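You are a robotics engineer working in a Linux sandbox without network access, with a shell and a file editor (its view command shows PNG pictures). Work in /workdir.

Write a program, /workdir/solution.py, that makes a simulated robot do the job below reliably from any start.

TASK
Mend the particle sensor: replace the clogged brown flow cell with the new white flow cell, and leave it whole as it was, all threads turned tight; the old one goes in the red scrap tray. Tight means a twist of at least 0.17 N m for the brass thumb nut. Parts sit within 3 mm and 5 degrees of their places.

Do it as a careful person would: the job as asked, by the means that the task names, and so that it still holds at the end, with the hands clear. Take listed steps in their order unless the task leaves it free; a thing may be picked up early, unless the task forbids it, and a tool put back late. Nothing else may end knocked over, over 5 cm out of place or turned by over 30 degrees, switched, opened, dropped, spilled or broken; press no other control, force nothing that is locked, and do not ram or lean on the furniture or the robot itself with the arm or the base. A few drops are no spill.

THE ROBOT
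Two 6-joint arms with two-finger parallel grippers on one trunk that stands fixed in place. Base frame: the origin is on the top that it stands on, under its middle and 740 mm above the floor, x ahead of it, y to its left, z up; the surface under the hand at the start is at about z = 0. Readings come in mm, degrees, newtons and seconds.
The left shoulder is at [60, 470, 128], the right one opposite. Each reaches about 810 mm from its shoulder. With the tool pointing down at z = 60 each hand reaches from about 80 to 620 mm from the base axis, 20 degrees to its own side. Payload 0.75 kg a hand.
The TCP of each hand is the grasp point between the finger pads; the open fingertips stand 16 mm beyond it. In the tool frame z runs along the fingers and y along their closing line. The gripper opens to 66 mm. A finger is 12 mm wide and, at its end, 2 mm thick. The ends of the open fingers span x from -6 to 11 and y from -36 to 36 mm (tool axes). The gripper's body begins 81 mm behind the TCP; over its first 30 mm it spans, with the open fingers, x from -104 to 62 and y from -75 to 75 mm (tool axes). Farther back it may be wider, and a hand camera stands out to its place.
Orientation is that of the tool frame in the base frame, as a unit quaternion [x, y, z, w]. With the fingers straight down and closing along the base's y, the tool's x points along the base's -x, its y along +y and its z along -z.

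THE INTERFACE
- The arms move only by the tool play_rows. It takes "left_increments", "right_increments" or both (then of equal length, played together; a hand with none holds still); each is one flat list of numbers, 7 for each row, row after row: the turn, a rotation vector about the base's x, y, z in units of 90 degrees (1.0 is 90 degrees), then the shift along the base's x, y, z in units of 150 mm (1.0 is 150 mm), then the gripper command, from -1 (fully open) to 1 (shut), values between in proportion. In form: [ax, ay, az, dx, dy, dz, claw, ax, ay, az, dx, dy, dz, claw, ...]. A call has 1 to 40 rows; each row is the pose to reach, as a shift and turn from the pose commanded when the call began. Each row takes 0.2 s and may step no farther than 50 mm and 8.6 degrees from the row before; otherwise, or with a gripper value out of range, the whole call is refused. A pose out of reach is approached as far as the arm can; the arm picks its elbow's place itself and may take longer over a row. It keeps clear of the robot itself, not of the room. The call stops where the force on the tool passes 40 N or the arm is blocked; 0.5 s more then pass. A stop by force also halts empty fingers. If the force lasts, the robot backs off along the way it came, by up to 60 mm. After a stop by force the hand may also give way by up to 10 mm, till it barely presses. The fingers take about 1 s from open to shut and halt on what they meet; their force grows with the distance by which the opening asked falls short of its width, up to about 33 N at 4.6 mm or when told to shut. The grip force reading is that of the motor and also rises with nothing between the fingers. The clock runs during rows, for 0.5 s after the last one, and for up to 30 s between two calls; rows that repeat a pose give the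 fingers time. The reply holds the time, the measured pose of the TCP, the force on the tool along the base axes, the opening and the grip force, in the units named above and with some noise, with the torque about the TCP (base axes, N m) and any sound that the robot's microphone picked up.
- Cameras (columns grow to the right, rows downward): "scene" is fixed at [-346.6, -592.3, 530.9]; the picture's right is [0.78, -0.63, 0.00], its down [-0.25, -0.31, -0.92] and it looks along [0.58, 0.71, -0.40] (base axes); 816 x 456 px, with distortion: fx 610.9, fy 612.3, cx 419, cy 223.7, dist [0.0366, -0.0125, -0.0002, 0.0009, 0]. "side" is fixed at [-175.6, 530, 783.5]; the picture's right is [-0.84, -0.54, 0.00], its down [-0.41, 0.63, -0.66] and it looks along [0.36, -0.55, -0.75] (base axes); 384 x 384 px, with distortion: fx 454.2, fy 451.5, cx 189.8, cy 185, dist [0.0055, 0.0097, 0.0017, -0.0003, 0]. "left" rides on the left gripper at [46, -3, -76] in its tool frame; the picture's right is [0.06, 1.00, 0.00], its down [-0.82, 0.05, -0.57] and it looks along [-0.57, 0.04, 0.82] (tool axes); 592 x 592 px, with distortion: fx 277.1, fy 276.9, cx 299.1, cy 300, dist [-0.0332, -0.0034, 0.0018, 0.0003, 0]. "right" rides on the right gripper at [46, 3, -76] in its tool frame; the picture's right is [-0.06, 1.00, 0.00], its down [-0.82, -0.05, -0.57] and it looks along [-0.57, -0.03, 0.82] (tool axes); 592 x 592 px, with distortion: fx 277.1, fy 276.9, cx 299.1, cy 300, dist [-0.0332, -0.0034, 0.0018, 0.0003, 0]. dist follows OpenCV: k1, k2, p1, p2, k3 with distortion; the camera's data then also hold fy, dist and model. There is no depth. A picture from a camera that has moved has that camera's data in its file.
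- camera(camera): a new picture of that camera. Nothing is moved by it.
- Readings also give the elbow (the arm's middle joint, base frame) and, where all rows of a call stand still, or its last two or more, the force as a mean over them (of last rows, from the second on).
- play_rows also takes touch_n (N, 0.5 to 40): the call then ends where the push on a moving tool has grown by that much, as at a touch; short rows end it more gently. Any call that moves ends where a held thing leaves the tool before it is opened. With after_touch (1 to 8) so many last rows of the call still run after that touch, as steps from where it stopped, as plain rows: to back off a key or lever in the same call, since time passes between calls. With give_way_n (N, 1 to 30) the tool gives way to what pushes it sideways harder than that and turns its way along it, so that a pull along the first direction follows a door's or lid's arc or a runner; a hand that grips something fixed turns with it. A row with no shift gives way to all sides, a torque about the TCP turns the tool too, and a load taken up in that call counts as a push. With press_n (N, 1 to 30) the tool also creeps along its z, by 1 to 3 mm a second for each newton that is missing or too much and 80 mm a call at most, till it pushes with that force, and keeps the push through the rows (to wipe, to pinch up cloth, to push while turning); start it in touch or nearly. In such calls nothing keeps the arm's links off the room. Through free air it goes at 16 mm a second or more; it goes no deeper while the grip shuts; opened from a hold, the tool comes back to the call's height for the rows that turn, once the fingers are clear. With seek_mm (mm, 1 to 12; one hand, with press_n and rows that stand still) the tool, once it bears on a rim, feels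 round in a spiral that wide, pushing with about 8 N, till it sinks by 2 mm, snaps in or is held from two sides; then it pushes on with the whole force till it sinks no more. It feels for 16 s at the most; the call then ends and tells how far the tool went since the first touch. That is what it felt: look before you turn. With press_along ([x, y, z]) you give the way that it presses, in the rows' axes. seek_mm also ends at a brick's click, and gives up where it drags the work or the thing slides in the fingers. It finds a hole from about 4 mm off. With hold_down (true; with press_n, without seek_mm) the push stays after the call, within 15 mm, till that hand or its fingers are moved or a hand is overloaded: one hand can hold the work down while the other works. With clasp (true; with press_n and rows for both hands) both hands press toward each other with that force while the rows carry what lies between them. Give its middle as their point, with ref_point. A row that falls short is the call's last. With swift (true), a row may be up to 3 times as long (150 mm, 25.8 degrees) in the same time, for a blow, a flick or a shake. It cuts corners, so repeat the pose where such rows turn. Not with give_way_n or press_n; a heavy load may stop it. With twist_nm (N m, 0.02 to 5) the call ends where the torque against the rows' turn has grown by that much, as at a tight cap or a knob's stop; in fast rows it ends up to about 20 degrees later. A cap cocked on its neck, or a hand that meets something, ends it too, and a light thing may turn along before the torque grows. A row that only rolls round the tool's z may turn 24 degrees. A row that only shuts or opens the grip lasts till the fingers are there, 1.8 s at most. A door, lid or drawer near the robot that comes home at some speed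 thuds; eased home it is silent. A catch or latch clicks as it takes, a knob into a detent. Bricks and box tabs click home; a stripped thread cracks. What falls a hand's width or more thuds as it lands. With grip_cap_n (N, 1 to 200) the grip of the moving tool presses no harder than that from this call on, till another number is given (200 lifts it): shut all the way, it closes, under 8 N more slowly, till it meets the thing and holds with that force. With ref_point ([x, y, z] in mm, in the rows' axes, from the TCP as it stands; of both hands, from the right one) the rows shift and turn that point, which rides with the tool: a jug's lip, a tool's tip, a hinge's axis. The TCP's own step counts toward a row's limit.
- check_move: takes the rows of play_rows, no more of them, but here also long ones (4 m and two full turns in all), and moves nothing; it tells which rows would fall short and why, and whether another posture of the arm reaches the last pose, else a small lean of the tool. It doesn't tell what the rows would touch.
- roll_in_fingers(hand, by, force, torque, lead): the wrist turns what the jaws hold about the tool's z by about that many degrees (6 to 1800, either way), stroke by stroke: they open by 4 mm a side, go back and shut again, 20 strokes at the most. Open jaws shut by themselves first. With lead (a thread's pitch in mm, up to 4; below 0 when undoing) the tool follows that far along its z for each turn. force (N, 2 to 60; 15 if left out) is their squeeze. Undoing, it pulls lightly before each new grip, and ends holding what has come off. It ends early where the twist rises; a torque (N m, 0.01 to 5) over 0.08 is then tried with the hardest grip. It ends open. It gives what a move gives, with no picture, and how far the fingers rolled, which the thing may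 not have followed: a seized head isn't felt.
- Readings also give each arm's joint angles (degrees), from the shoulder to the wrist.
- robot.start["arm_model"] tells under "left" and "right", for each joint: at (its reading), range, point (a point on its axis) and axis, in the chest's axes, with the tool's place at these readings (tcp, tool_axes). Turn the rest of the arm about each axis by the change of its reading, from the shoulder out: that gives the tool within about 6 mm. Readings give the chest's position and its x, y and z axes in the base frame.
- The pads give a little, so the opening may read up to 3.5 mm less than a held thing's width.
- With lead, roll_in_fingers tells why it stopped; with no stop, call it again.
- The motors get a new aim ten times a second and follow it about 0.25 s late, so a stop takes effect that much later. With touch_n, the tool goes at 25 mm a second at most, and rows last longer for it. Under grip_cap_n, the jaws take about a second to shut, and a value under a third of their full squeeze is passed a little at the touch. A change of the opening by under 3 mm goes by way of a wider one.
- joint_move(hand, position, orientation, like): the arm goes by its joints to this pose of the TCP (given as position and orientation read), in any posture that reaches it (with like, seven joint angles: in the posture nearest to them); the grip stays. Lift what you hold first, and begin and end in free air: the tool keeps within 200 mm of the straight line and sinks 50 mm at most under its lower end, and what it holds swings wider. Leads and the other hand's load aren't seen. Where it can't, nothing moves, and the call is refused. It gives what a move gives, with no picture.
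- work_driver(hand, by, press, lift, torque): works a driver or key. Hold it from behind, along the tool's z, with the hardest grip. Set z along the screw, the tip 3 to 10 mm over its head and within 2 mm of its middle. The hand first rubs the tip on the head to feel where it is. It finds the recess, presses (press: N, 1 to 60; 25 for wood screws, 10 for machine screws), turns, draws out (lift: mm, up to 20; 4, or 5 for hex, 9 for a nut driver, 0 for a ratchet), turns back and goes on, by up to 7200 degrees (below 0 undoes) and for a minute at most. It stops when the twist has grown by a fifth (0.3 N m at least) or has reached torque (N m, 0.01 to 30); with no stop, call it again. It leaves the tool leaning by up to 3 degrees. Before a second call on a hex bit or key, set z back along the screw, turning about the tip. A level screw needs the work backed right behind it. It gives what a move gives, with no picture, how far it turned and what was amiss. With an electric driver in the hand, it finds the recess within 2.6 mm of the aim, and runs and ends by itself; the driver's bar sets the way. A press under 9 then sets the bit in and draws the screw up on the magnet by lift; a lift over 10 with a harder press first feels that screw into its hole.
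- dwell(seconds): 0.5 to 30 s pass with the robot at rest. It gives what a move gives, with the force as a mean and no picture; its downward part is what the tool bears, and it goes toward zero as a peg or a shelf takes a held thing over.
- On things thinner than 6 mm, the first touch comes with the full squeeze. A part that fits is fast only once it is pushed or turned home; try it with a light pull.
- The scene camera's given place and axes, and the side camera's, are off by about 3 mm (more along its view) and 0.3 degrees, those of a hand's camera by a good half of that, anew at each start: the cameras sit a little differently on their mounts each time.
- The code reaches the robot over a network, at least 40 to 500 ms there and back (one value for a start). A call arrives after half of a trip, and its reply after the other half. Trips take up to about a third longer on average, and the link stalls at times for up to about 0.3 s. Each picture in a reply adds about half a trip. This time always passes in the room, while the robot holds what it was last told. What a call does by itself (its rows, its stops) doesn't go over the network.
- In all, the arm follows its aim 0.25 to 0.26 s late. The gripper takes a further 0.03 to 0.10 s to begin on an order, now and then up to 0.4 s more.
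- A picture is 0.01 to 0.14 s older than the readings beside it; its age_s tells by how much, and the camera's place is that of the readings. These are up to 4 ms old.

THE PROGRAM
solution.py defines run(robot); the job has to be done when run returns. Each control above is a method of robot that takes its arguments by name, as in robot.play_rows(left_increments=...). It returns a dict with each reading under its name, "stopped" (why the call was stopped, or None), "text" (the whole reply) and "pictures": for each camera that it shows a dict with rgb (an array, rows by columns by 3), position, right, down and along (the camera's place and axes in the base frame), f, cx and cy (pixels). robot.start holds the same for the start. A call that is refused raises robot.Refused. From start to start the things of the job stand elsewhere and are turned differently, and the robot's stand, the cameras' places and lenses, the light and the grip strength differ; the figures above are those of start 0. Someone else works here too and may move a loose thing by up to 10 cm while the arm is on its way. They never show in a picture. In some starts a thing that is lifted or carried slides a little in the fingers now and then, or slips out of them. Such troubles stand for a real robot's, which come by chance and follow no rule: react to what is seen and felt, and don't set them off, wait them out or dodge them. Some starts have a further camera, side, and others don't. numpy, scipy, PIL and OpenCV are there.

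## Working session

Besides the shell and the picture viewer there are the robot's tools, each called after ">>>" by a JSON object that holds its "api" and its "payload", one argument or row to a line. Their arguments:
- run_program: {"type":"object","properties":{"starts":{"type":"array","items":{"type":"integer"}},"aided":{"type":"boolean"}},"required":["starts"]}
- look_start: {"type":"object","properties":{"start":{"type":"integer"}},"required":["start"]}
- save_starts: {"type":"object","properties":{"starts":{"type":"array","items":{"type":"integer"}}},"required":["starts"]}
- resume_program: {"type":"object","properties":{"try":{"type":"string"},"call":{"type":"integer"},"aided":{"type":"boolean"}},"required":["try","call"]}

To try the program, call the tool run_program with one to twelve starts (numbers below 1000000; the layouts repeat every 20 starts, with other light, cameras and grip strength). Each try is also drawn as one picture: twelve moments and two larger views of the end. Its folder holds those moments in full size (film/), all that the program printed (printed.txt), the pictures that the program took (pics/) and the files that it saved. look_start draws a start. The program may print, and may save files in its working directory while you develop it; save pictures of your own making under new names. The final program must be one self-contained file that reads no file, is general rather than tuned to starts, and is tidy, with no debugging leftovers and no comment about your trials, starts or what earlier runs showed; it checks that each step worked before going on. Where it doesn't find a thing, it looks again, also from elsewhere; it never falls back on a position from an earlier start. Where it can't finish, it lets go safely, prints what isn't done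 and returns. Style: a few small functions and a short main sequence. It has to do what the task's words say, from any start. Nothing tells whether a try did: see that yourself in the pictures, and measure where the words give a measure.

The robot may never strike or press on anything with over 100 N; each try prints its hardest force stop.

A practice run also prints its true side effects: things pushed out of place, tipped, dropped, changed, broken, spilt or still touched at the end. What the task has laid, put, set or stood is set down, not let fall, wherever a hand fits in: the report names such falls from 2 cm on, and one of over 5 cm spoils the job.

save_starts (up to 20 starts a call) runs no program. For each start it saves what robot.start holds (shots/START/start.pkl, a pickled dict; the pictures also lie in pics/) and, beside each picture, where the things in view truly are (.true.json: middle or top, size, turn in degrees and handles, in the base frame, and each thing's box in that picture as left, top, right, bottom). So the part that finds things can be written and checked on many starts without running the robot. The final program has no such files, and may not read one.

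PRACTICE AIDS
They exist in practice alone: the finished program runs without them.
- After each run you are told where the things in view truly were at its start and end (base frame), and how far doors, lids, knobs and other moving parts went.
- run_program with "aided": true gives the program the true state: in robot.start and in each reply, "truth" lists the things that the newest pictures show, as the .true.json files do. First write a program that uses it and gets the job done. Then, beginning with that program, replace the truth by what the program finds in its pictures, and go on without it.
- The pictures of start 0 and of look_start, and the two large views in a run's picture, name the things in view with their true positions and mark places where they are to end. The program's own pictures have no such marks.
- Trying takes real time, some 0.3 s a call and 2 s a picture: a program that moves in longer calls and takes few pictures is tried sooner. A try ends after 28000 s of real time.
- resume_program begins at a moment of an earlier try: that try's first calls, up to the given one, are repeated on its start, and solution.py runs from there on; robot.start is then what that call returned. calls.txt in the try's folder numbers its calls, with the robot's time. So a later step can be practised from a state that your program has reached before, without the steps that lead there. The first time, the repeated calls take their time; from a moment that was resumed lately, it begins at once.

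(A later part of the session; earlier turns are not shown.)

```bash
cd /workdir && ls && wc -l head.txt vis.py kin.py arm.py things.py job.py trace.txt && cat head.txt && cat vis.py
```

```text
__pycache__
arm.py
build.py
dev.py
e1.py
exp0.py
head.txt
job.py
kin.py
lk.py
mont.py
old
pics
resume.json
runs
shots
solution.py
start0
summ.py
sv.py
sv2.py
t1.py
t10.py
t11.py
t12.py
t13.py
t14.py
t15.py
t16.py
t17.py
t18.py
t19.py
t2.py
t20.py
t21.py
t22.py
t23.py
t24.py
t25.py
t26.py
t3.py
t4.py
t5.py
t6.py
t7.py
t8.py
t9.py
things.py
trace.txt
v
vis.py
xp.py
    9 head.txt
  296 vis.py
   74 kin.py
  232 arm.py
  219 things.py
  620 job.py
  102 trace.txt
 1552 total
"""Replace the particle sensor's flow cell."""
import copy
import itertools

import cv2
import numpy as np
from scipy import ndimage
from scipy.optimize import least_squares
from scipy.spatial.transform import Rotation as Rot
import numpy as np
import cv2
import copy
from scipy.spatial.transform import Rotation as Rot


def frame(p=(0, 0, 0), turn=(0, 0, 0)):
    """4x4 pose from a position (mm) and a rotation vector (degrees)."""
    T = np.eye(4)
    T[:3, :3] = Rot.from_rotvec(turn, degrees=True).as_matrix()
    T[:3, 3] = p
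    return T


def inv(T):
    U = np.eye(4)
    U[:3, :3] = T[:3, :3].T
    U[:3, 3] = -U[:3, :3] @ T[:3, 3]
    return U


def apply(T, X):
    return np.asarray(X, float) @ T[:3, :3].T + T[:3, 3]


def nudged(T, d):
    """T shifted by d[:3] and turned by d[3:] about its own origin, in the outer axes."""
    U = frame(T[:3, 3] + d[:3], d[3:])
    U[:3, :3] = U[:3, :3] @ T[:3, :3]
    return U


def moved(T, shift):
    return frame(shift) @ T


def gap_between(A, B):
    """The nudge that takes pose B to pose A."""
    return np.r_[A[:3, 3] - B[:3, 3], Rot.from_matrix(A[:3, :3] @ B[:3, :3].T).as_rotvec(degrees=True)]


def lattice(*axes):
    return np.stack(np.meshgrid(*axes, indexing="ij"), -1).reshape(-1, len(axes)).astype(float)


class Box:
    def __init__(self, x, y, z, weight=1.0):
        self.lo, self.hi = np.array([x, y, z], float).T
        self.points, self.weight = lattice(*np.linspace(self.lo, self.hi, 3).T), weight

    def edges(self, eye, step):
        """Points, directions and weights of the edges that face the eye."""
        out, ends = [], (self.lo, self.hi)
        for a in range(3):
            b, c = (a + 1) % 3, (a + 2) % 3
            for i in (0, 1):
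                for j in (0, 1):
                    over = [(eye[b] - ends[i][b]) * (2 * i - 1), (eye[c] - ends[j][c]) * (2 * j - 1)]
                    if max(over) <= 0:
                        continue
                    n = max(2, int((self.hi[a] - self.lo[a]) / step))
                    P = np.zeros((n, 3))
                    P[:, a] = np.linspace(self.lo[a], self.hi[a], 2 * n + 1)[1::2]
                    P[:, b], P[:, c] = ends[i][b], ends[j][c]
                    far2 = ((P - eye) ** 2).sum(1)
                    widths = [over[0] * (self.hi[c] - self.lo[c]) / far2, over[1] * (self.hi[b] - self.lo[b]) / far2]
                    thin = np.zeros(n, bool)
                    for w in widths:
                        thin |= (w > 0) & (w < 0.011)
                    crease = min(over) > 0
                    w = np.where(thin, 0.0 if crease else 0.4, 0.6 if crease else 1.0)
                    out.append(np.c_[P, np.tile(np.eye(3)[a], (n, 1)), w * self.weight])
        return np.vstack(out) if out else np.zeros((0, 7))

    def hides(self, eye, X):
        D = X - eye
        D[np.abs(D) < 1e-9] = 1e-9
        t0, t1 = (self.lo + 0.15 - eye) / D, (self.hi - 0.15 - eye) / D
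        near, far = np.minimum(t0, t1).max(1), np.maximum(t0, t1).min(1)
        return (near < far) & (near < 1) & (far > 0)


class Ring:
    """A circle drawn on a face; unless turned, it looks up."""

    def __init__(self, centre, radius, turn=(0, 0, 0), weight=1.0):
        self.T, self.r, self.weight = frame(centre, turn), radius, weight
        self.points = self.round(radius / 3.9)[:, :3]
        self.lo, self.hi = self.points.min(0), self.points.max(0)

    def round(self, step):
        n = max(12, int(2 * np.pi * self.r / step))
        a = np.arange(n) * 2 * np.pi / n
        u, along = np.c_[np.cos(a), np.sin(a), 0 * a], np.c_[-np.sin(a), np.cos(a), 0 * a]
        return np.c_[apply(self.T, self.r * u), along @ self.T[:3, :3].T, np.full(n, self.weight)]

    def edges(self, eye, step):
        sight = eye - self.T[:3, 3]
        return self.round(step) if sight @ self.T[:3, 2] > 0.15 * np.linalg.norm(sight) else np.zeros((0, 7))

    def hides(self, eye, X):
        return np.zeros(len(X), bool)


class Rod:
    """An upright cylinder."""

    def __init__(self, x, y, radius, z, weight=1.0):
        self.c, self.r, self.z, self.weight = np.array([x, y], float), radius, z, weight
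        self.lo, self.hi = np.r_[self.c - radius, z[0]], np.r_[self.c + radius, z[1]]
        self.ends = [Ring((x, y, height), radius, weight=weight) for height in z]
        self.points = np.vstack([end.points for end in self.ends])

    def edges(self, eye, step):
        out, d = [], eye[:2] - self.c
        for end, open_to_eye in zip(self.ends, (eye[2] < self.z[0], eye[2] > self.z[1])):
            E = end.round(step)
            if not open_to_eye:
                E = E[((eye[:2] - E[:, :2]) * (E[:, :2] - self.c)).sum(1) > 0] * [1, 1, 1, 1, 1, 1, 0.5]
            out.append(E)
        if np.hypot(*d) > self.r:
            zs = np.arange(self.z[0] + step / 2, self.z[1], step)
            for side in (-1, 1):
                b = np.arctan2(d[1], d[0]) + side * np.arccos(self.r / np.hypot(*d))
                p = self.c + self.r * np.array([np.cos(b), np.sin(b)])
                out.append(np.c_[np.tile(p, (len(zs), 1)), zs, np.tile([0, 0, 1, self.weight], (len(zs), 1))])
        return np.vstack(out)

    def hides(self, eye, X):
        D = X - eye
        D[np.abs(D) < 1e-9] = 1e-9
        t0, t1 = (self.z[0] + 0.15 - eye[2]) / D[:, 2], (self.z[1] - 0.15 - eye[2]) / D[:, 2]
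        near, far = np.clip(np.minimum(t0, t1), 0, 1), np.clip(np.maximum(t0, t1), 0, 1)
        o = eye[:2] - self.c
        t = np.clip(-(D[:, :2] @ o) / (D[:, :2] ** 2).sum(1), near, far)
        return (near < far) & (np.linalg.norm(o + t[:, None] * D[:, :2], axis=1) < self.r - 0.15)


class View:
    """A picture with its camera's pose and the pixels that the fingers leave free."""

    def __init__(self, pic):
        self.rgb = np.asarray(pic["rgb"])
        self.img = cv2.GaussianBlur(self.rgb.astype(np.float32) ** 2 / 255, (0, 0), 0.6)
        self.f = np.array([pic["f"], pic.get("fy", pic["f"])], float)
        self.c = np.array([pic["cx"], pic["cy"]], float)
        self.dist = np.array(pic.get("dist", np.zeros(5)), float)
        self.T = frame(pic["position"])
        self.T[:3, :3] = Rot.from_matrix(np.array([pic["right"], pic["down"], pic["along"]]).T).as_matrix()
        self.free, self.maps = np.ones(self.rgb.shape[:2], np.uint8), None

    def shrunk(self, scale):
        small = copy.copy(self)
        small.img, small.free = (cv2.resize(a, None, None, scale, scale, cv2.INTER_AREA) for a in (self.img, self.free))
        small.f, small.c, small.maps = self.f * scale, (self.c + 0.5) * scale - 0.5, None
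        return small

    def project(self, X):
        Y = (np.atleast_2d(X) - self.T[:3, 3]) @ self.T[:3, :3]
        x, y = (Y[:, :2] / np.maximum(Y[:, 2:], 1e-3)).T
        k1, k2, p1, p2, k3 = self.dist
        r2 = np.minimum(x * x + y * y, 3.5)
        g = 1 + r2 * (k1 + r2 * (k2 + r2 * k3))
        xy = np.clip(x * y, -2, 2)
        uv = np.c_[x * g + 2 * p1 * xy + p2 * (r2 + 2 * np.minimum(x * x, r2)),
                   y * g + 2 * p2 * xy + p1 * (r2 + 2 * np.minimum(y * y, r2))]
        return np.clip(uv * self.f + self.c, -5e3, 5e3)

    def rays(self, uv):
        K = np.array([[self.f[0], 0, self.c[0]], [0, self.f[1], self.c[1]], [0, 0, 1]])
        n = cv2.undistortPoints(np.array(uv, float).reshape(-1, 1, 2), K, self.dist).reshape(-1, 2)
        return np.c_[n, np.ones(len(n))] @ self.T[:3, :3].T

    def on_level(self, uv, z):
        d = self.rays(uv)
        return self.T[:3, 3] + d * ((z - self.T[2, 3]) / d[:, 2])[:, None]

    def sees(self, uv, margin=3):
        h, w = self.free.shape
        ok = (uv >= margin).all(1) & (uv[:, 0] < w - 1 - margin) & (uv[:, 1] < h - 1 - margin)
        ok[ok] = self.free[np.rint(uv[ok, 1]).astype(int), np.rint(uv[ok, 0]).astype(int)] > 0
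        return ok

    def sample(self, uv):
        uv = np.asarray(uv, np.float32)
        return cv2.remap(self.img, uv[..., 0], uv[..., 1], cv2.INTER_CUBIC, borderMode=cv2.BORDER_REPLICATE)


def visible_edges(view, shape, T, others=(), pixels=4.0):
    """Edge samples (point, direction, weight; in the shape's frame) that the view can see."""
    eye = apply(inv(T), view.T[:3, 3])
    step = pixels * np.linalg.norm(eye - np.clip(eye, [-30, -30, 0], [30, 30, 60])) / view.f[0]
    E = np.vstack([s.edges(eye, step) for s in shape])
    E = E[(E[:, 6] > 0) & view.sees(view.project(apply(T, E[:, :3])))]
    E[:, 6] *= np.linalg.norm(np.cross(E[:, :3] - eye, E[:, 3:6]), axis=1) / np.linalg.norm(E[:, :3] - eye, axis=1)
    for solids, U in [(shape, T), *others]:
        back = inv(U)
        for s in solids:
            E = E[~s.hides(apply(back, view.T[:3, 3]), apply(back @ T, E[:, :3]))]
    return E


def edge_pixels(view, E, T):
    """Where the samples fall in the picture, and the normals of their edges there."""
    uv = view.project(apply(T, E[:, :3]))
    t = view.project(apply(T, E[:, :3] + 0.2 * E[:, 3:6])) - uv
    t /= np.linalg.norm(t, axis=1, keepdims=True) + 1e-9
    return uv, np.c_[-t[:, 1], t[:, 0]]


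def find_edges(view, uv, normal, reach):
    """For each sample, the offset along its normal of the likeliest colour step, and its strength."""
    s = np.arange(-reach - 1.5, reach + 1.6, 0.5)
    along = np.c_[normal[:, 1], -normal[:, 0]]
    line = uv[:, None] + s[None, :, None] * normal[:, None]
    profile = sum(view.sample(line + k * along[:, None]) for k in (-1.2, 0, 1.2)) / 3
    g = np.linalg.norm(profile[:, 2:] - profile[:, :-2], axis=2)
    s, least = s[2:-2], np.sqrt(np.clip(profile[:, 2:-2].max(2), 16, 100)) / 2
    a, b, c = g[:, :-2], g[:, 1:-1], g[:, 2:]
    score = np.where((b >= a) & (b > c) & (b > least), np.sqrt(b) * np.exp(-0.7 * (s / reach) ** 2), 0)
    i, k = np.arange(len(uv)), score.argmax(1)
    a, b, c = a[i, k], b[i, k], c[i, k]
    return s[k] + 0.25 * (a - c) / np.minimum(a - 2 * b + c, -1e-6), np.where(score[i, k] > 0, b, 0)


def fit_pose(view, shape, T, spread, others=(), reaches=(6, 4, 2.5, 2), prior=None):
    """Lay the shape's edges on the picture's, from pose T on. spread: doubt about the prior (6 sigmas or a
    covariance). Gives the pose, the share of edges found, and the covariance."""
    spread = np.asarray(spread, float)
    firm = np.linalg.inv(np.diag(spread ** 2) if spread.ndim == 1 else spread)
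    prior = T if prior is None else prior
    for reach in reaches:
        E = visible_edges(view, shape, T, others)
        if len(E) < 12:
            return T, 0.0, np.linalg.inv(firm)
        uv, normal = edge_pixels(view, E, T)
        off, strength = find_edges(view, uv, normal, reach)
        goal = uv + off[:, None] * normal
        trust = E[:, 6] * np.minimum(strength / 25, 1)
        J = np.stack([((view.project(apply(nudged(T, 0.01 * d), E[:, :3])) - uv) * normal).sum(1) / 0.01
                      for d in np.eye(6)], 1)
        for width in np.linspace(0.5 * reach, 0.25 * reach, 5):
            miss = ((goal - view.project(apply(T, E[:, :3]))) * normal).sum(1)
            w = trust / (1 + (miss / width) ** 2) ** 2
            H = J.T @ (J * w[:, None]) + firm
            T = nudged(T, np.linalg.solve(H, J.T @ (w * miss) + firm @ gap_between(prior, T)))
    found = (strength > 0) & (np.abs(miss) < max(1.0, 0.45 * view.f[0] / np.linalg.norm((T - view.T)[:3, 3])))
    return T, float(E[found, 6].sum() / E[:, 6].sum()), np.linalg.inv(H)


def fit_jointly(views, shape, T, others):
    """Fit a pose to one picture after another. Gives the pose and each picture's share of edges found."""
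    cov, shares = np.diag([8.0] * 3 + [12.0] * 3) ** 2, []
    for view in views:
        T, share, cov = fit_pose(view, shape, T, cov + np.eye(6), others, (5, 3, 2))
        shares.append(share)
    return T, shares


def edge_maps(view):
    """How strong an edge lies near each pixel, for eight directions of its normal."""
    if view.maps is None:
        gx, gy = (cv2.Sobel(view.img, cv2.CV_32F, i, 1 - i, scale=1 / 8) for i in (1, 0))
        xx, xy, yy = (gx * gx).sum(2), (gx * gy).sum(2), (gy * gy).sum(2)
        size, angle = np.sqrt(xx + yy), 0.5 * np.arctan2(2 * xy, xx - yy)
        size = np.clip((size - 3) / 12, 0, 1) * view.free
        view.maps = np.stack([cv2.GaussianBlur(size * np.cos(angle - k * np.pi / 8) ** 16, (0, 0), 1.3)
                              for k in range(8)])
    return view.maps


def search_pose(view, shape, guesses, pixels, others=(), keep=4, level=None):
    """The best poses among the guesses, each slid across the picture by up to so many pixels: swung about
    the camera, or else shifted along the given level."""
    maps, found = edge_maps(view), []
    h, w = maps.shape[1:]
    slide = np.arange(-pixels, pixels + 1, 2)
    for T in guesses:
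        E = visible_edges(view, shape, T, others, pixels=7)
        if len(E) < 8:
            continue
        uv, normal = edge_pixels(view, E, T)
        k = np.rint(np.arctan2(normal[:, 1], normal[:, 0]) * 8 / np.pi).astype(int) % 8
        u, v = (np.clip(np.rint(uv[:, i, None]).astype(int) + slide, 0, n - 1) for i, n in ((0, w), (1, h)))
        score = np.tensordot(E[:, 6], maps[k[:, None, None], v[:, :, None], u[:, None, :]], 1) / E[:, 6].sum()
        j, i = np.unravel_index(score.argmax(), score.shape)
        found.append((score[j, i], T, [uv.mean(0), uv.mean(0) + (slide[i], slide[j])]))
    poses = []
    for _, T, ends in sorted(found, key=lambda f: -f[0])[:keep]:
        if level is None:
            a, b = (d / np.linalg.norm(d) for d in view.rays(ends))
            poses.append(frame(view.T[:3, 3], np.degrees(np.cross(a, b))) @ moved(T, -view.T[:3, 3]))
        else:
            a, b = view.on_level(ends, level)
            poses.append(moved(T, b - a))
    return poses
```

```bash
cd /workdir && cat kin.py arm.py things.py
```

```text
from vis import *
USED = [0, 1, 3, 4, 5, 6]


class Chain:
    """Kinematics of one arm, from the model that the robot hands over."""

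    def __init__(self, model, chest):
        self.at = np.array(model["at"])[USED]
        self.points = np.array(model["point"])[USED] + chest
        self.axes = np.array(model["axis"])[USED]
        self.axes /= np.linalg.norm(self.axes, axis=1, keepdims=True)
        self.limits = np.array(model["range"])[USED]
        self.home = frame(np.array(model["tcp"]) + chest)
        self.home[:3, :3] = Rot.from_matrix(np.array(model["tool_axes"]).T).as_matrix()
        self.spin = np.sign(self.axes[5] @ self.home[:3, 2])

    def solve(self, q):
        """Tool pose, Jacobian (per degree) and joint places at the angles q."""
        turns = Rot.from_rotvec(self.axes * (q - self.at)[:, None], degrees=True).as_matrix()
        T, axes, points = np.eye(4), np.zeros((6, 3)), np.zeros((6, 3))
        for i in range(6):
            axes[i], points[i] = T[:3, :3] @ self.axes[i], apply(T, self.points[i])
            step = np.eye(4)
            step[:3, :3], step[:3, 3] = turns[i], self.points[i] - turns[i] @ self.points[i]
            T = T @ step
        T = T @ self.home
        return T, np.r_[np.radians(np.cross(axes, T[:3, 3] - points).T), axes.T], points

    def pose(self, q):
        return self.solve(q)[0]

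    def angles(self, T, q):
        """Joint angles in the posture of q that give the pose T, or None."""
        x = self.pose(q)[:3, :3].T @ T[:3, 0]
        q = q + np.r_[np.zeros(5), self.spin * np.degrees(np.arctan2(x[1], x[0]))]
        for _ in range(25):
            now, J, _ = self.solve(q)
            miss = gap_between(T, now)
            if np.abs(miss).max() < 0.01:
                return np.r_[q[:5], (q[5] + 180) % 360 - 180]
            step = np.linalg.solve(J.T @ J + 1e-4 * np.eye(6), J.T @ miss)
            q = q + step / max(1, np.abs(step).max() / 20)
        return None

    def margin(self, q):
        """Degrees left to the nearest end of a joint's range."""
        return min((q - self.limits[:, 0]).min(), (self.limits[:, 1] - q).min())

    def load(self, q):
        """Gravity's pull on each joint, in N m, for rough link masses."""
        T, J, points = self.solve(q)
        weights = [(1, (points[1] + points[2]) / 2, 0.8), (2, (points[2] + points[4]) / 2, 0.7),
                   (5, apply(T, [-10, 0, -115]), 0.75)]
        out = np.zeros(6)
        for last, place, kg in weights:
            arm = np.cross(place - points[:last + 1], [0, 0, -9.81e-3 * kg])
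            out[:last + 1] += (arm * J[3:, :last + 1].T).sum(1)
        return out


def read_pose(reply, hand):
    T = frame(reply[hand + "_position"])
    T[:3, :3] = Rot.from_quat(reply[hand + "_orientation"]).as_matrix()
    return T


def read_angles(chain, reply, hand):
    """The joint readings, sharpened by the finer reading of the tool's place."""
    q = np.array(reply[hand + "_joint angles"], float)[USED]
    T, J, _ = chain.solve(q)
    w = 1 / np.array([0.1] * 3 + [0.06] * 3) ** 2
    return q + np.linalg.solve(J.T @ (J * w[:, None]) + np.eye(6) / 0.04 ** 2,
                               J.T @ (w * gap_between(read_pose(reply, hand), T)))
from kin import *
from scipy.optimize import least_squares

OPEN = 66.0
FINGER = np.array([(6.6, 0, 18.6), (6.6, 2, 18.9), (19.6, 19.75, -36), (30, 19.75, -50.8), (30, 80, -50.8),
                   (-23.5, 80, -66.7), (-23.5, 9, -66.7), (-31, 8, -51), (-3.5, 0, 18.5)])


class Trouble(Exception):
    """A step didn't work out."""


def downward(p, yaw=0.0, lean=0.0):
    """Tool pose with the fingers down; at yaw 0 they close along y and the camera looks toward x.
    With a lean, the fingers point toward where the camera looks."""
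    return frame(p, (0, 0, yaw)) @ frame(turn=(0, 180 - lean, 0))


def heading(T):
    """The yaw of a tool or a thing."""
    return np.degrees(np.arctan2(-T[0, 1], T[1, 1]))


class Arm:
    """One arm, steered by true poses in the sensor's frame.

    Its errors are learnt from pictures of the sensor: six joint offsets, three joints' sag under load,
    the camera's seat on the hand, and the sensor's pose in the base frame."""

    DOUBT = np.r_[[2.5] * 6, 0.1, 0.3, 0.1, [1.7] * 3, [0.25] * 3, 60, 60, 0.5, 0.05, 0.05, 5.0]

    def __init__(self, robot, hand):
        start = robot.start
        self.robot, self.hand, self.side = robot, hand, 1 if hand == "left" else -1
        self.chain = Chain(start["arm_model"][hand], np.array(start["chest position"]))
        self.mount = inv(self.chain.home) @ View(start["pictures"][hand]).T
        self.usual = 0.2 * np.eye(21)[7]
        self.errors = self.usual.copy()
        self.sightings, self.lag, self.opening = [], np.zeros((2, 6)), OPEN
        self.part = self.hold = self.width = self.bench = self.stop = None
        self.busy = False
        self.take(start)
        self.aim = self.chain.pose(self.q)

    def take(self, reply):
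        self.reply = reply
        self.q = read_angles(self.chain, reply, self.hand)
        self.gap, self.push = reply[self.hand + "_finger_gap"], reply[self.hand + "_ft_force"][2]

    def base(self, errors=None):
        """The base frame, as seen from the sensor."""
        errors = self.errors if errors is None else errors
        return inv(frame(errors[15:18], errors[18:]))

    def bend(self, load, errors):
        d = errors[:6].copy()
        d[[1, 2, 4]] += errors[6:9] * load[[1, 2, 4]]
        return d

    def tool(self, q=None):
        """Where the tool truly is at these joint readings."""
        q = self.q if q is None else q
        return self.base() @ self.chain.pose(q + self.bend(self.chain.load(q), self.errors))

    def eye(self):
        """The camera's pose in the tool's frame."""
        return nudged(self.mount, self.errors[9:15])

    def readings_for(self, T, q=None):
        """The joint readings at which the tool truly has this pose, or None if it is out of reach."""
        true = self.chain.angles(inv(self.base()) @ T, self.chain.at if q is None else q)
        if true is None:
            return None
        q = true - self.bend(self.chain.load(true - self.errors[:6]), self.errors)
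        return q if min(self.chain.margin(q), self.chain.margin(true)) > 0 else None

    def effort(self, T):
        """What a pose costs the arm: little with the elbow bent and the wrist unwound, and inf at a joint's end."""
        near = np.linalg.norm(T[:3, 3] - apply(self.base(), self.chain.points[1])) < 720
        q = self.readings_for(T) if near else None
        if q is None or self.chain.margin(q) < 4 or q[2] < 20 or abs(q[5]) > 160:
            return np.inf
        return max(0, 55 - q[2]) / 15 + abs(q[5]) / 400

    def expect(self, T):
        """Take the sensor to stand at T, as this arm has reckoned so far."""
        T = inv(self.base()) @ T
        self.usual[[15, 16, 20]] = self.errors[[15, 16, 20]] = *T[:2, 3], heading(T)

    def sighted(self, view, T, cov):
        """Learn from a picture in which the sensor seemed to lie at T."""
        view.T = inv(T) @ view.T
        lever = np.eye(6)
        lever[:3, 3:] = -np.radians(np.cross(np.eye(3), (view.T @ inv(self.eye()))[:3, 3]))
        cov = lever @ cov @ lever.T + np.diag([0.3] * 3 + [0.07] * 3) ** 2
        self.sightings.append((view.q, self.chain.load(view.q), view.T, np.linalg.inv(np.linalg.cholesky(cov))))

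        def misses(errors):
            base, unmount = self.base(errors), inv(nudged(self.mount, errors[9:15]))
            return np.concatenate([(errors - self.usual) / self.DOUBT] + [
                weight @ gap_between(camera @ unmount, base @ self.chain.pose(q + self.bend(load, errors)))
                for q, load, camera, weight in self.sightings])
        self.errors = least_squares(misses, self.errors, loss="soft_l1", f_scale=2, x_scale=self.DOUBT,
                                    max_nfev=12 if len(self.sightings) < 7 else 3).x

    def look(self):
        view = View(self.robot.camera(camera=self.hand)["pictures"][self.hand])
        view.q = self.q
        self.place_view(view)
        for side in (-1, 1):
            corners = (FINGER + [0, self.gap / 2, 0]) * [1, side, 1]
            outline = np.vstack([np.linspace(a, b, 8) for a, b in zip(corners, np.roll(corners, -1, 0))])
            uv = np.rint(view.project(apply(self.tool(), outline))).astype(np.int32)
            cv2.fillPoly(view.free, [uv], 0)
            cv2.polylines(view.free, [uv], True, 0, 9)
        return view

    def place_view(self, view):
        view.T = self.tool(view.q) @ self.eye()
        return view

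    def trail(self, q, way=0):
        """How far each joint's command has to lead it to move it that way (-1, 1) or to leave it at rest (0)."""
        load = abs(self.chain.load(q)[1])
        middle = np.array([0, -0.17 * load, -0.5, 0, 0, 0]) + self.lag[0]
        return middle + way * (np.array([0.2, 0.14 * load, 0.33, 0.13, 0.17, 0.17]) + self.lag[1])

    def play(self, aims, **options):
        """Command these poses, one for each row. False if the call was stopped."""
        for first in range(0, len(aims), 40):
            rows = []
            for T in aims[first:first + 40]:
                d = gap_between(T, self.aim)
                rows += [*d[3:] / 90, *d[:3] / 150, 1 - 2 * self.opening / OPEN]
            self.take(self.robot.play_rows(**{self.hand + "_increments": [float(r) for r in rows]}, **options))
            self.aim = T
            self.stop = self.reply["stopped"]
            if self.stop:
                self.settle()
            if self.part and self.gap < self.width - 5:
                raise Trouble(f"the {self.part.name} slipped from the fingers")
            if self.stop:
                return False
        return True

    def path(self, goal, step):
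        """Joint readings along the straight way to a pose, eased at both ends."""
        end, here = self.readings_for(goal, self.q), self.tool()[:3, 3]
        if end is None:
            raise Trouble(f"the {self.hand} arm can't reach {goal[:3, 3].round()}")
        coarse = [self.chain.pose(q) for q in np.linspace(self.q, end, 7)]
        turn = 6 * max(np.linalg.norm(gap_between(A, B)[3:]) for A, B in zip(coarse, coarse[1:]))
        n = int(np.ceil(1.57 * max(np.linalg.norm(goal[:3, 3] - here) / step, turn / min(7.5, step), 0.1)))
        out = []
        for t in (1 - np.cos(np.linspace(0, np.pi, n + 1)[1:])) / 2:
            q = self.q + t * (end - self.q)
            T = self.tool(q)
            T[:3, 3] = here + t * (goal[:3, 3] - here)
            straight = self.readings_for(T, q)
            out.append(q if straight is None else straight)
        return out

    def follow(self, path, free=True, least=0.03, **options):
        """Lead the joints along a path. In free air, learn from where they end and take the strain off."""
        at, way, aims = self.q, np.zeros(6), [self.aim]
        for q in path:
            moves = np.abs(q - at) > least
            way, at = np.where(moves, np.sign(q - at), way), np.where(moves, q, at)
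            d = gap_between(self.chain.pose(at + self.trail(q, way)), aims[-1])
            n = int(max(np.linalg.norm(d[:3]) / 48, np.linalg.norm(d[3:]) / 8.3)) + 1
            aims += [nudged(aims[-1], d * (k + 1) / n) for k in range(n)]
        done = self.play(aims[1:] + aims[-1:] * 3 + [self.chain.pose(at + self.trail(at))] * free, **options)
        if done and free and np.abs(at - self.q).max() < 1.5:
            short = np.clip(at - self.q, -0.4, 0.4) * np.abs(way)
            self.lag += [0.45 * short, 0.35 * short * way]
            self.lag[1] = np.clip(self.lag[1], -0.1, 0.3)
        return done

    def off(self, goal):
        return np.abs(gap_between(goal, self.tool()) * [1, 1, 0.4, 1, 1, 1.5]).max()

    def go(self, goal, step=35.0, within=None):
        """Move through free air; with within, go on correcting till that near (mm, degrees)."""
        path = self.path(goal, step)
        done = self.follow(path)
        for _ in range(6 if within else 0):
            if not done or self.off(goal) < within or self.push > 15:
                break
            done = self.follow(path[-1:], least=np.array([0.04, 0.15, 0.06, 0.08, 0.08, 0.12]))
        if not done or self.off(goal) > 10:
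            raise Trouble(f"the {self.hand} arm didn't get to {goal[:3, 3].round()}: {self.stop}")

    def draw(self, mm):
        """Go straight up, in short steps so that a part that catches isn't wrenched."""
        start = self.tool()
        for rise in np.linspace(0, mm, int(mm / 7) + 2)[1:]:
            self.follow(self.path(moved(start, (0, 0, rise)), 35)[-1:], free=False)
            if start[2, 3] + rise - self.tool()[2, 3] > 9:
                self.relax()
                raise Trouble(f"the {self.hand} hand is held back")

    def relax(self):
        """Stop pushing."""
        self.play([self.chain.pose(self.q + self.trail(self.q))] * 2)

    def seek(self):
        """Feel round for the hole that the held part rests beside."""
        lower = self.chain.pose(self.readings_for(moved(self.tool(), (0, 0, -10)), self.q))
        down = (lower - self.chain.pose(self.q))[:3, 3]
        self.relax()
        if self.play([self.aim] * 2, press_n=8, seek_mm=3, press_along=(down / np.linalg.norm(down)).tolist()):
            self.settle()

    def settle(self):
        """Command the present pose afresh."""
        self.aim = self.chain.pose(self.q + self.trail(self.q))
        self.take(self.robot.joint_move(hand=self.hand, position=self.aim[:3, 3].tolist(),
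                                        orientation=Rot.from_matrix(self.aim[:3, :3]).as_quat().tolist(),
                                        like=np.insert(self.q, 2, 0).tolist()))

    def grip(self, opening):
        self.opening = opening
        self.play([self.aim] * 2)

    def wound(self):
        """The wrist's angle, clockwise as seen from behind the fingers."""
        return self.q[5] * self.chain.spin

    def roll(self, degrees, step=23.5, **options):
        n = int(abs(degrees) / step) + 1
        aims = [self.aim @ frame(turn=(0, 0, degrees * k / n)) for k in range(1, n + 1)]
        return self.play(aims + aims[-1:], **options)
from arm import *
from scipy import ndimage

# Least and greatest log(red / green), log(blue / green) and log brightness, measured against the bench.
COLOURS = {"blue": ((-3, 0.2, -1.3), (-0.14, 3, 2)), "red": ((0.6, -1.2, -1.3), (4, 0.3, 2)),
           "white": ((0.025, -0.25, -0.7), (0.18, -0.06, 2)), "brass": ((0.14, -4, -1.3), (0.55, -0.45, 2)),
           "brown": ((0.2, -1.3, -1.3), (0.6, -0.22, 2))}


def tints(rgb):
    """Per pixel: log(red / green), log(blue / green) and log brightness."""
    logs = np.log(cv2.GaussianBlur(rgb.astype(np.float32), (0, 0), 0.8) + 8)
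    return np.dstack([logs[..., 0] - logs[..., 1], logs[..., 2] - logs[..., 1], logs.max(2)])


def bench_tint(view):
    """The commonest pale tint in the half of a picture that looks down."""
    pixels = tints(view.rgb[:260:4, ::4]).reshape(-1, 3)
    return np.median(pixels[(np.abs(pixels[:, :2]).max(1) < 0.25) & (pixels[:, 2] > 4.3)], 0)


class Thing:
    """Something on the bench. Its frame lies in the middle of its foot; face is the pose and the half sizes
    of the side by which it is recognised, and yaws are the ways it is looked for."""

    def __init__(self, name, shape, colour=None, face=None, pose=None, yaws=(0,)):
        self.name, self.shape, self.colour, self.face, self.pose, self.yaws = name, shape, colour, face, pose, yaws
        self.outline = np.vstack([s.points for s in shape])

    def distance(self, X):
        """From each point to the thing."""
        Y = apply(inv(self.pose), X)
        return np.min([np.linalg.norm(Y - np.clip(Y, s.lo, s.hi), axis=-1) for s in self.shape], 0)

    def probes(self):
        """Points on its face, and points round about it."""
        T, half = self.face[0], np.array(self.face[1], float)
        inner, outer = half - np.minimum(0.5 * half, 10), half + 12
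        steps = [np.linspace(-1, 1, 2 + int(np.sqrt(h) / 2)) for h in half]
        on, about = lattice(*steps, [0]), lattice(*(np.linspace(-1, 1, len(s) + 1) for s in steps), [0])
        about = about[np.abs(about).max(1) > 0.99]
        return apply(T, on * np.r_[inner, 0]), apply(T, about * np.r_[outer, 0])


def colour_votes(view, colour, others):
    """Per pixel: 1 where the colour shows, 0 where another does, and -1 where it is too dark or too bright to
    tell, or where the fingers or other known things are in the way."""
    tint = tints(view.rgb) - view.bench
    match = ((tint > COLOURS[colour][0]) & (tint < COLOURS[colour][1])).all(2).astype(np.uint8)
    match = cv2.morphologyEx(match, cv2.MORPH_OPEN, np.ones((3, 3)))
    free = view.free * (match | (tint[..., 2] > -1) & (view.rgb[..., 1] < 250))
    for other in others:
        X = apply(other.pose, other.outline)
        X = X[(X - view.T[:3, 3]) @ view.T[:3, 2] > 5]
        if len(X) > 2:
            cv2.fillConvexPoly(free, cv2.convexHull(np.rint(view.project(X)).astype(np.int32)), 0)
    return np.pad(np.where(free > 0, match, -1).astype(np.int8), 1, constant_values=-1)


def count_votes(views, maps, X, screens=()):
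    """For each point: in how many pictures it has the colour, and in how many it can be seen at all."""
    hits = votes = 0
    for view, colours in zip(views, maps):
        u, v = np.clip(np.rint(view.project(X.reshape(-1, 3))).astype(int) + 1, 0, np.array(colours.shape[::-1]) - 1).T
        seen = colours[v, u].reshape(X.shape[:-1])
        for shape, T in screens:
            seen[np.any([s.hides(apply(inv(T), view.T[:3, 3]), apply(inv(T), X)) for s in shape], 0)] = -1
        hits, votes = hits + (seen > 0), votes + (seen >= 0)
    return hits, votes


def likeness(thing, views, maps, spots):
    """For each spot (x, y, yaw): how far the thing's colour covers its face there and not the surroundings."""
    inner, outer = thing.probes()
    points, n = np.vstack([inner, outer]), len(inner)
    flat = (points[:, :2] @ [1, 1j]) * np.exp(1j * np.radians(spots[:, 2:])) + spots[:, :2] @ [[1], [1j]]
    hits, votes = count_votes(views, maps, np.stack(np.broadcast_arrays(flat.real, flat.imag, points[:, 2]), -1))
    return hits[:, :n].sum(1) / (votes[:, :n].sum(1) + n / 4) - hits[:, n:].sum(1) / (votes[:, n:].sum(1) + 1)


def scan(thing, views, others, area):
    """Likely poses of a thing in an area (x0, x1, y0, y1), going by its colour; the best comes first."""
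    half = np.array(thing.face[1], float)
    step, turn = 2 * np.sqrt(half.min()), thing.yaws[1] - thing.yaws[0] if len(thing.yaws) > 1 else 0
    spots = lattice(np.arange(*area[:2], step), np.arange(*area[2:], step), thing.yaws)
    finer = lattice(*(np.unique(np.linspace(-s, s, 7)) for s in (step, step, turn)))
    maps = [colour_votes(view, thing.colour, others) for view in views]
    score = likeness(thing, views, maps, spots)
    for _ in range(4):
        spot = spots[score.argmax()]
        for scale in (3, 2, 1, 1) if half.min() > 100 else (1, 0.5):
            near = spot + scale * finer
            fine = likeness(thing, views, maps, near)
            spot = near[fine.argmax()]
        if fine.max() < 0.35:
            return
        x, y, yaw = spot
        yield frame((x, y, 0), (0, 0, yaw))
        score[np.hypot(spots[:, 0] - x, spots[:, 1] - y) < half.max() + 12] = -1


def lumps(part, views, others, screens, area, step=6):
    """The middles of the lumps in space that have the part's colour in the pictures; the likeliest comes first."""
    maps = [colour_votes(view, part.colour, [t for t in others if t.colour == part.colour]) for view in views]
    axes = np.arange(*area[:2], step), np.arange(*area[2:], step), np.arange(step / 2, 130, step)
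    X = lattice(*axes)
    hits, votes = count_votes(views, maps, X)
    likely = hits > 1
    hits[likely], votes[likely] = count_votes(views, maps, X[likely], screens)
    solid = (hits > 1) & (hits > 0.55 * votes)
    labels = ndimage.label(solid.reshape([len(a) for a in axes]))[0].ravel()
    bulk = np.bincount(labels)[1:] * step ** 3 / part.size.prod()
    firm = np.bincount(labels, hits)[1:] / np.bincount(labels)[1:]
    score = np.log(firm) - np.abs(np.log(bulk)) / 2
    return [np.average(X[labels == k + 1], 0, hits[labels == k + 1] ** 2) for k in np.argsort(-score)[:4] if bulk[k] > 0.1]


def flat_face(z, half):
    return frame((0, 0, z)), half


def on_bench(T, z):
    """The pose stood upright with its foot at height z."""
    return frame((*T[:2, 3], z), (0, 0, heading(T)))


def upright(T):
    return T[2, 2] > 0.996


def squared(T):
    """The pose with a slight tilt taken out, whichever side is up."""
    k = np.abs(T[2, :3]).argmax()
    axis = T[:3, k] * np.sign(T[2, k])
    return nudged(T, np.r_[0, 0, 0, np.degrees(np.cross(axis, (0, 0, 1)))]) if axis[2] > 0.996 else T


class Part(Thing):
    """A thing that gets handled: upright, it is gripped across its x, so far above its foot. It meets its
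    guides when it is entry above its seat."""

    def __init__(self, name, shape, colour, grip_height, entry, seat, symmetry=360):
        super().__init__(name, shape, colour, pose=seat)
        self.grip_height, self.entry, self.seat, self.symmetry = grip_height, entry, seat, symmetry
        self.size, self.centre = shape[0].hi - shape[0].lo, (shape[0].hi + shape[0].lo) / 2
        self.round, self.flat = isinstance(shape[0], Rod), self.size[2] < self.size[0]
        self.held, self.strokes, self.failed = None, 7, []

    def middle(self):
        return apply(self.pose, self.centre)

    def width(self, hold):
        return np.ptp(self.outline @ hold[:3, 1])

    def opening(self, hold):
        return min(OPEN, self.width(hold) + (18 if upright(self.pose) else 12))

    def holds(self):
        """Tool poses in the part's frame to grip it by as it lies, each with a cost."""
        if upright(self.pose):
            ways = [(yaw, 0) for yaw in range(0, 360, 45)] if self.round else lattice((90, -90), (0, 20, -20))
            return [(abs(lean) / 12, downward((0, 0, self.grip_height), yaw, lean)) for yaw, lean in ways]
        holds, lowest = [], apply(self.pose, self.outline)[:, 2].min()
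        for x, y, z in np.vstack([self.pose[:3, :3].T, -self.pose[:3, :3].T]):
            across = frame(self.middle(), (0, 0, np.degrees(np.arctan2(-x, y)))) @ frame(turn=(np.degrees(np.arcsin(z)), 0, 0))
            for lean in (0, 20, -20, 45, -35):
                tool = across @ downward((0, 0, 0), 0, lean) @ frame((0, 0, -12))
                tips = apply(tool, lattice((-6, 11), [0], [16]))[:, 2].min()
                hold = inv(self.pose) @ moved(tool, (0, 0, max(0, lowest + 3.5 - tips)))
                if abs(z) < 0.65 and self.width(hold) < 60:
                    holds.append((abs(lean) / 20 + 3 * abs(z), hold))
        return holds

    def rests(self):
        """Ways to set it on level ground, each with a cost: upright, or else on a side if it has fallen."""
        if upright(self.pose):
            return [(0, np.eye(4))]
        sides = [(0, 90, 0), (0, -90, 0)] + [(90, 0, 0), (-90, 0, 0)] * bool(self.size[1] < 30)
        turned = [frame(turn=turn) @ frame(-self.centre) for turn in sides]
        return [(0, np.eye(4))] + [(10, moved(T, (0, 0, -apply(T, self.outline)[:, 2].min()))) for T in turned]

    def alike(self, T):
        return [T @ frame(turn=(0, 0, yaw)) for yaw in range(0, 360, self.symmetry)]

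    def likeliest(self, T):
        """Of the poses that look the same as T, the one that is most upright and least turned."""
        turns = [(0, 0, 0), (0, 0, 180)] + [(180, 0, 0), (0, 180, 0)] * bool(self.flat)
        poses = [T @ frame(self.centre, turn) @ frame(-self.centre) for turn in turns]
        return max(poses, key=lambda U: 9 * U[2, 2] + (self.pose is not None and U[:3, 1] @ self.pose[:3, 1]))

    def seated(self, T=None):
        T = self.pose if T is None else T
        return upright(T) and np.hypot(*(T - self.seat)[:2, 3]) < 5 and abs((T - self.seat)[2, 3]) < self.entry + 4


def on_sensor(T):
    return T is not None and (np.abs(T[:2, 3]) < (30, 95)).all()


PLINTH = [Box((-54.1, 54.1), (-119.2, 119.2), (0, 8)), Box((-31.65, 31.65), (-95.6, 95.6), (8, 30))]
CLOSED = PLINTH + [Box((-27.8, 27.8), (-90, 90), (30, 88))] + [
    rod for y in (-74, 74) for rod in (Rod(0, y, 11.6, (88, 102.7), 0.1), Ring((0, y, 102.7), 3.5, weight=0.5))]
OPENED = PLINTH + [solid for s in (-1, 1) for solid in (
    Box((-13.64, 13.64), sorted((s * 19.4, s * 41.55)), (54.1, 54.2)),
    Box((-13.3, 13.3), sorted((s * 19.7, s * 41.2)), (30, 54), 0),
    Rod(0, s * 30, 2.45, (54.2, 80), 0.3), Rod(0, s * 74, 2.8, (34, 96), 0.2))]
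HOOD = [Box((-27.9, 27.9), (-90, 90), (0, 58))] + [Ring((0, y, 58), 4) for y in (-74, 74)]
BAR = [Box((-13.85, 13.85), (-40.85, 40.85), (0, 10.3))] + [
    Ring((0, y, z), r, (flip, 0, 0)) for z, flip in ((10.3, 0), (0, 180)) for y, r in ((-30, 3.07), (0, 4.3), (30, 3.07))]
CELL = [Box((-9.75, 9.75), (-11.77, 11.77), (0, 50.1)), Rod(0, 0, 3, (50.1, 62), 0.5)]
WINDOWS = [ring for s in (-1, 1) for ring in (Ring((0, s * 12, 27), 7, (-s * 90, 0, 0), 2),
                                              Ring((s * 10, 0, 27), 7, (0, s * 90, 0), 2))]
NUT = [Rod(0, 0, 12.1, (1, 14))] + [Ring((0, 0, z), r, (flip, 0, 0)) for z, flip in ((15, 0), (0, 180)) for r in (11.4, 3.5)]
TRAY = [Box((-50, 50), (-65, 65), (0, 4))] + [wall for s in (-1, 1) for wall in (
    Box(sorted((s * 47, s * 50)), (-65, 65), (4, 28)), Box((-50, 50), sorted((s * 62, s * 65)), (4, 28)))]
LEAFLET = [Box((0.51 * z, 193), (-210, 210), (z, z + 26.5)) for z in np.arange(0, 265, 26.5)]
LEAFLET_FACE = frame((67.4, 0, 132.3), (0, -63, 0)), (148.5, 210)
MAST = [Box((-55, 55), (-55, 55), (0, 120)), Box((-90, 15), (-25, 25), (120, 300))]
ARM_FOOT = [Box((-200, 110), (-110, 110), (0, 25)), Box((-180, 75), (-75, 75), (25, 200))]
```

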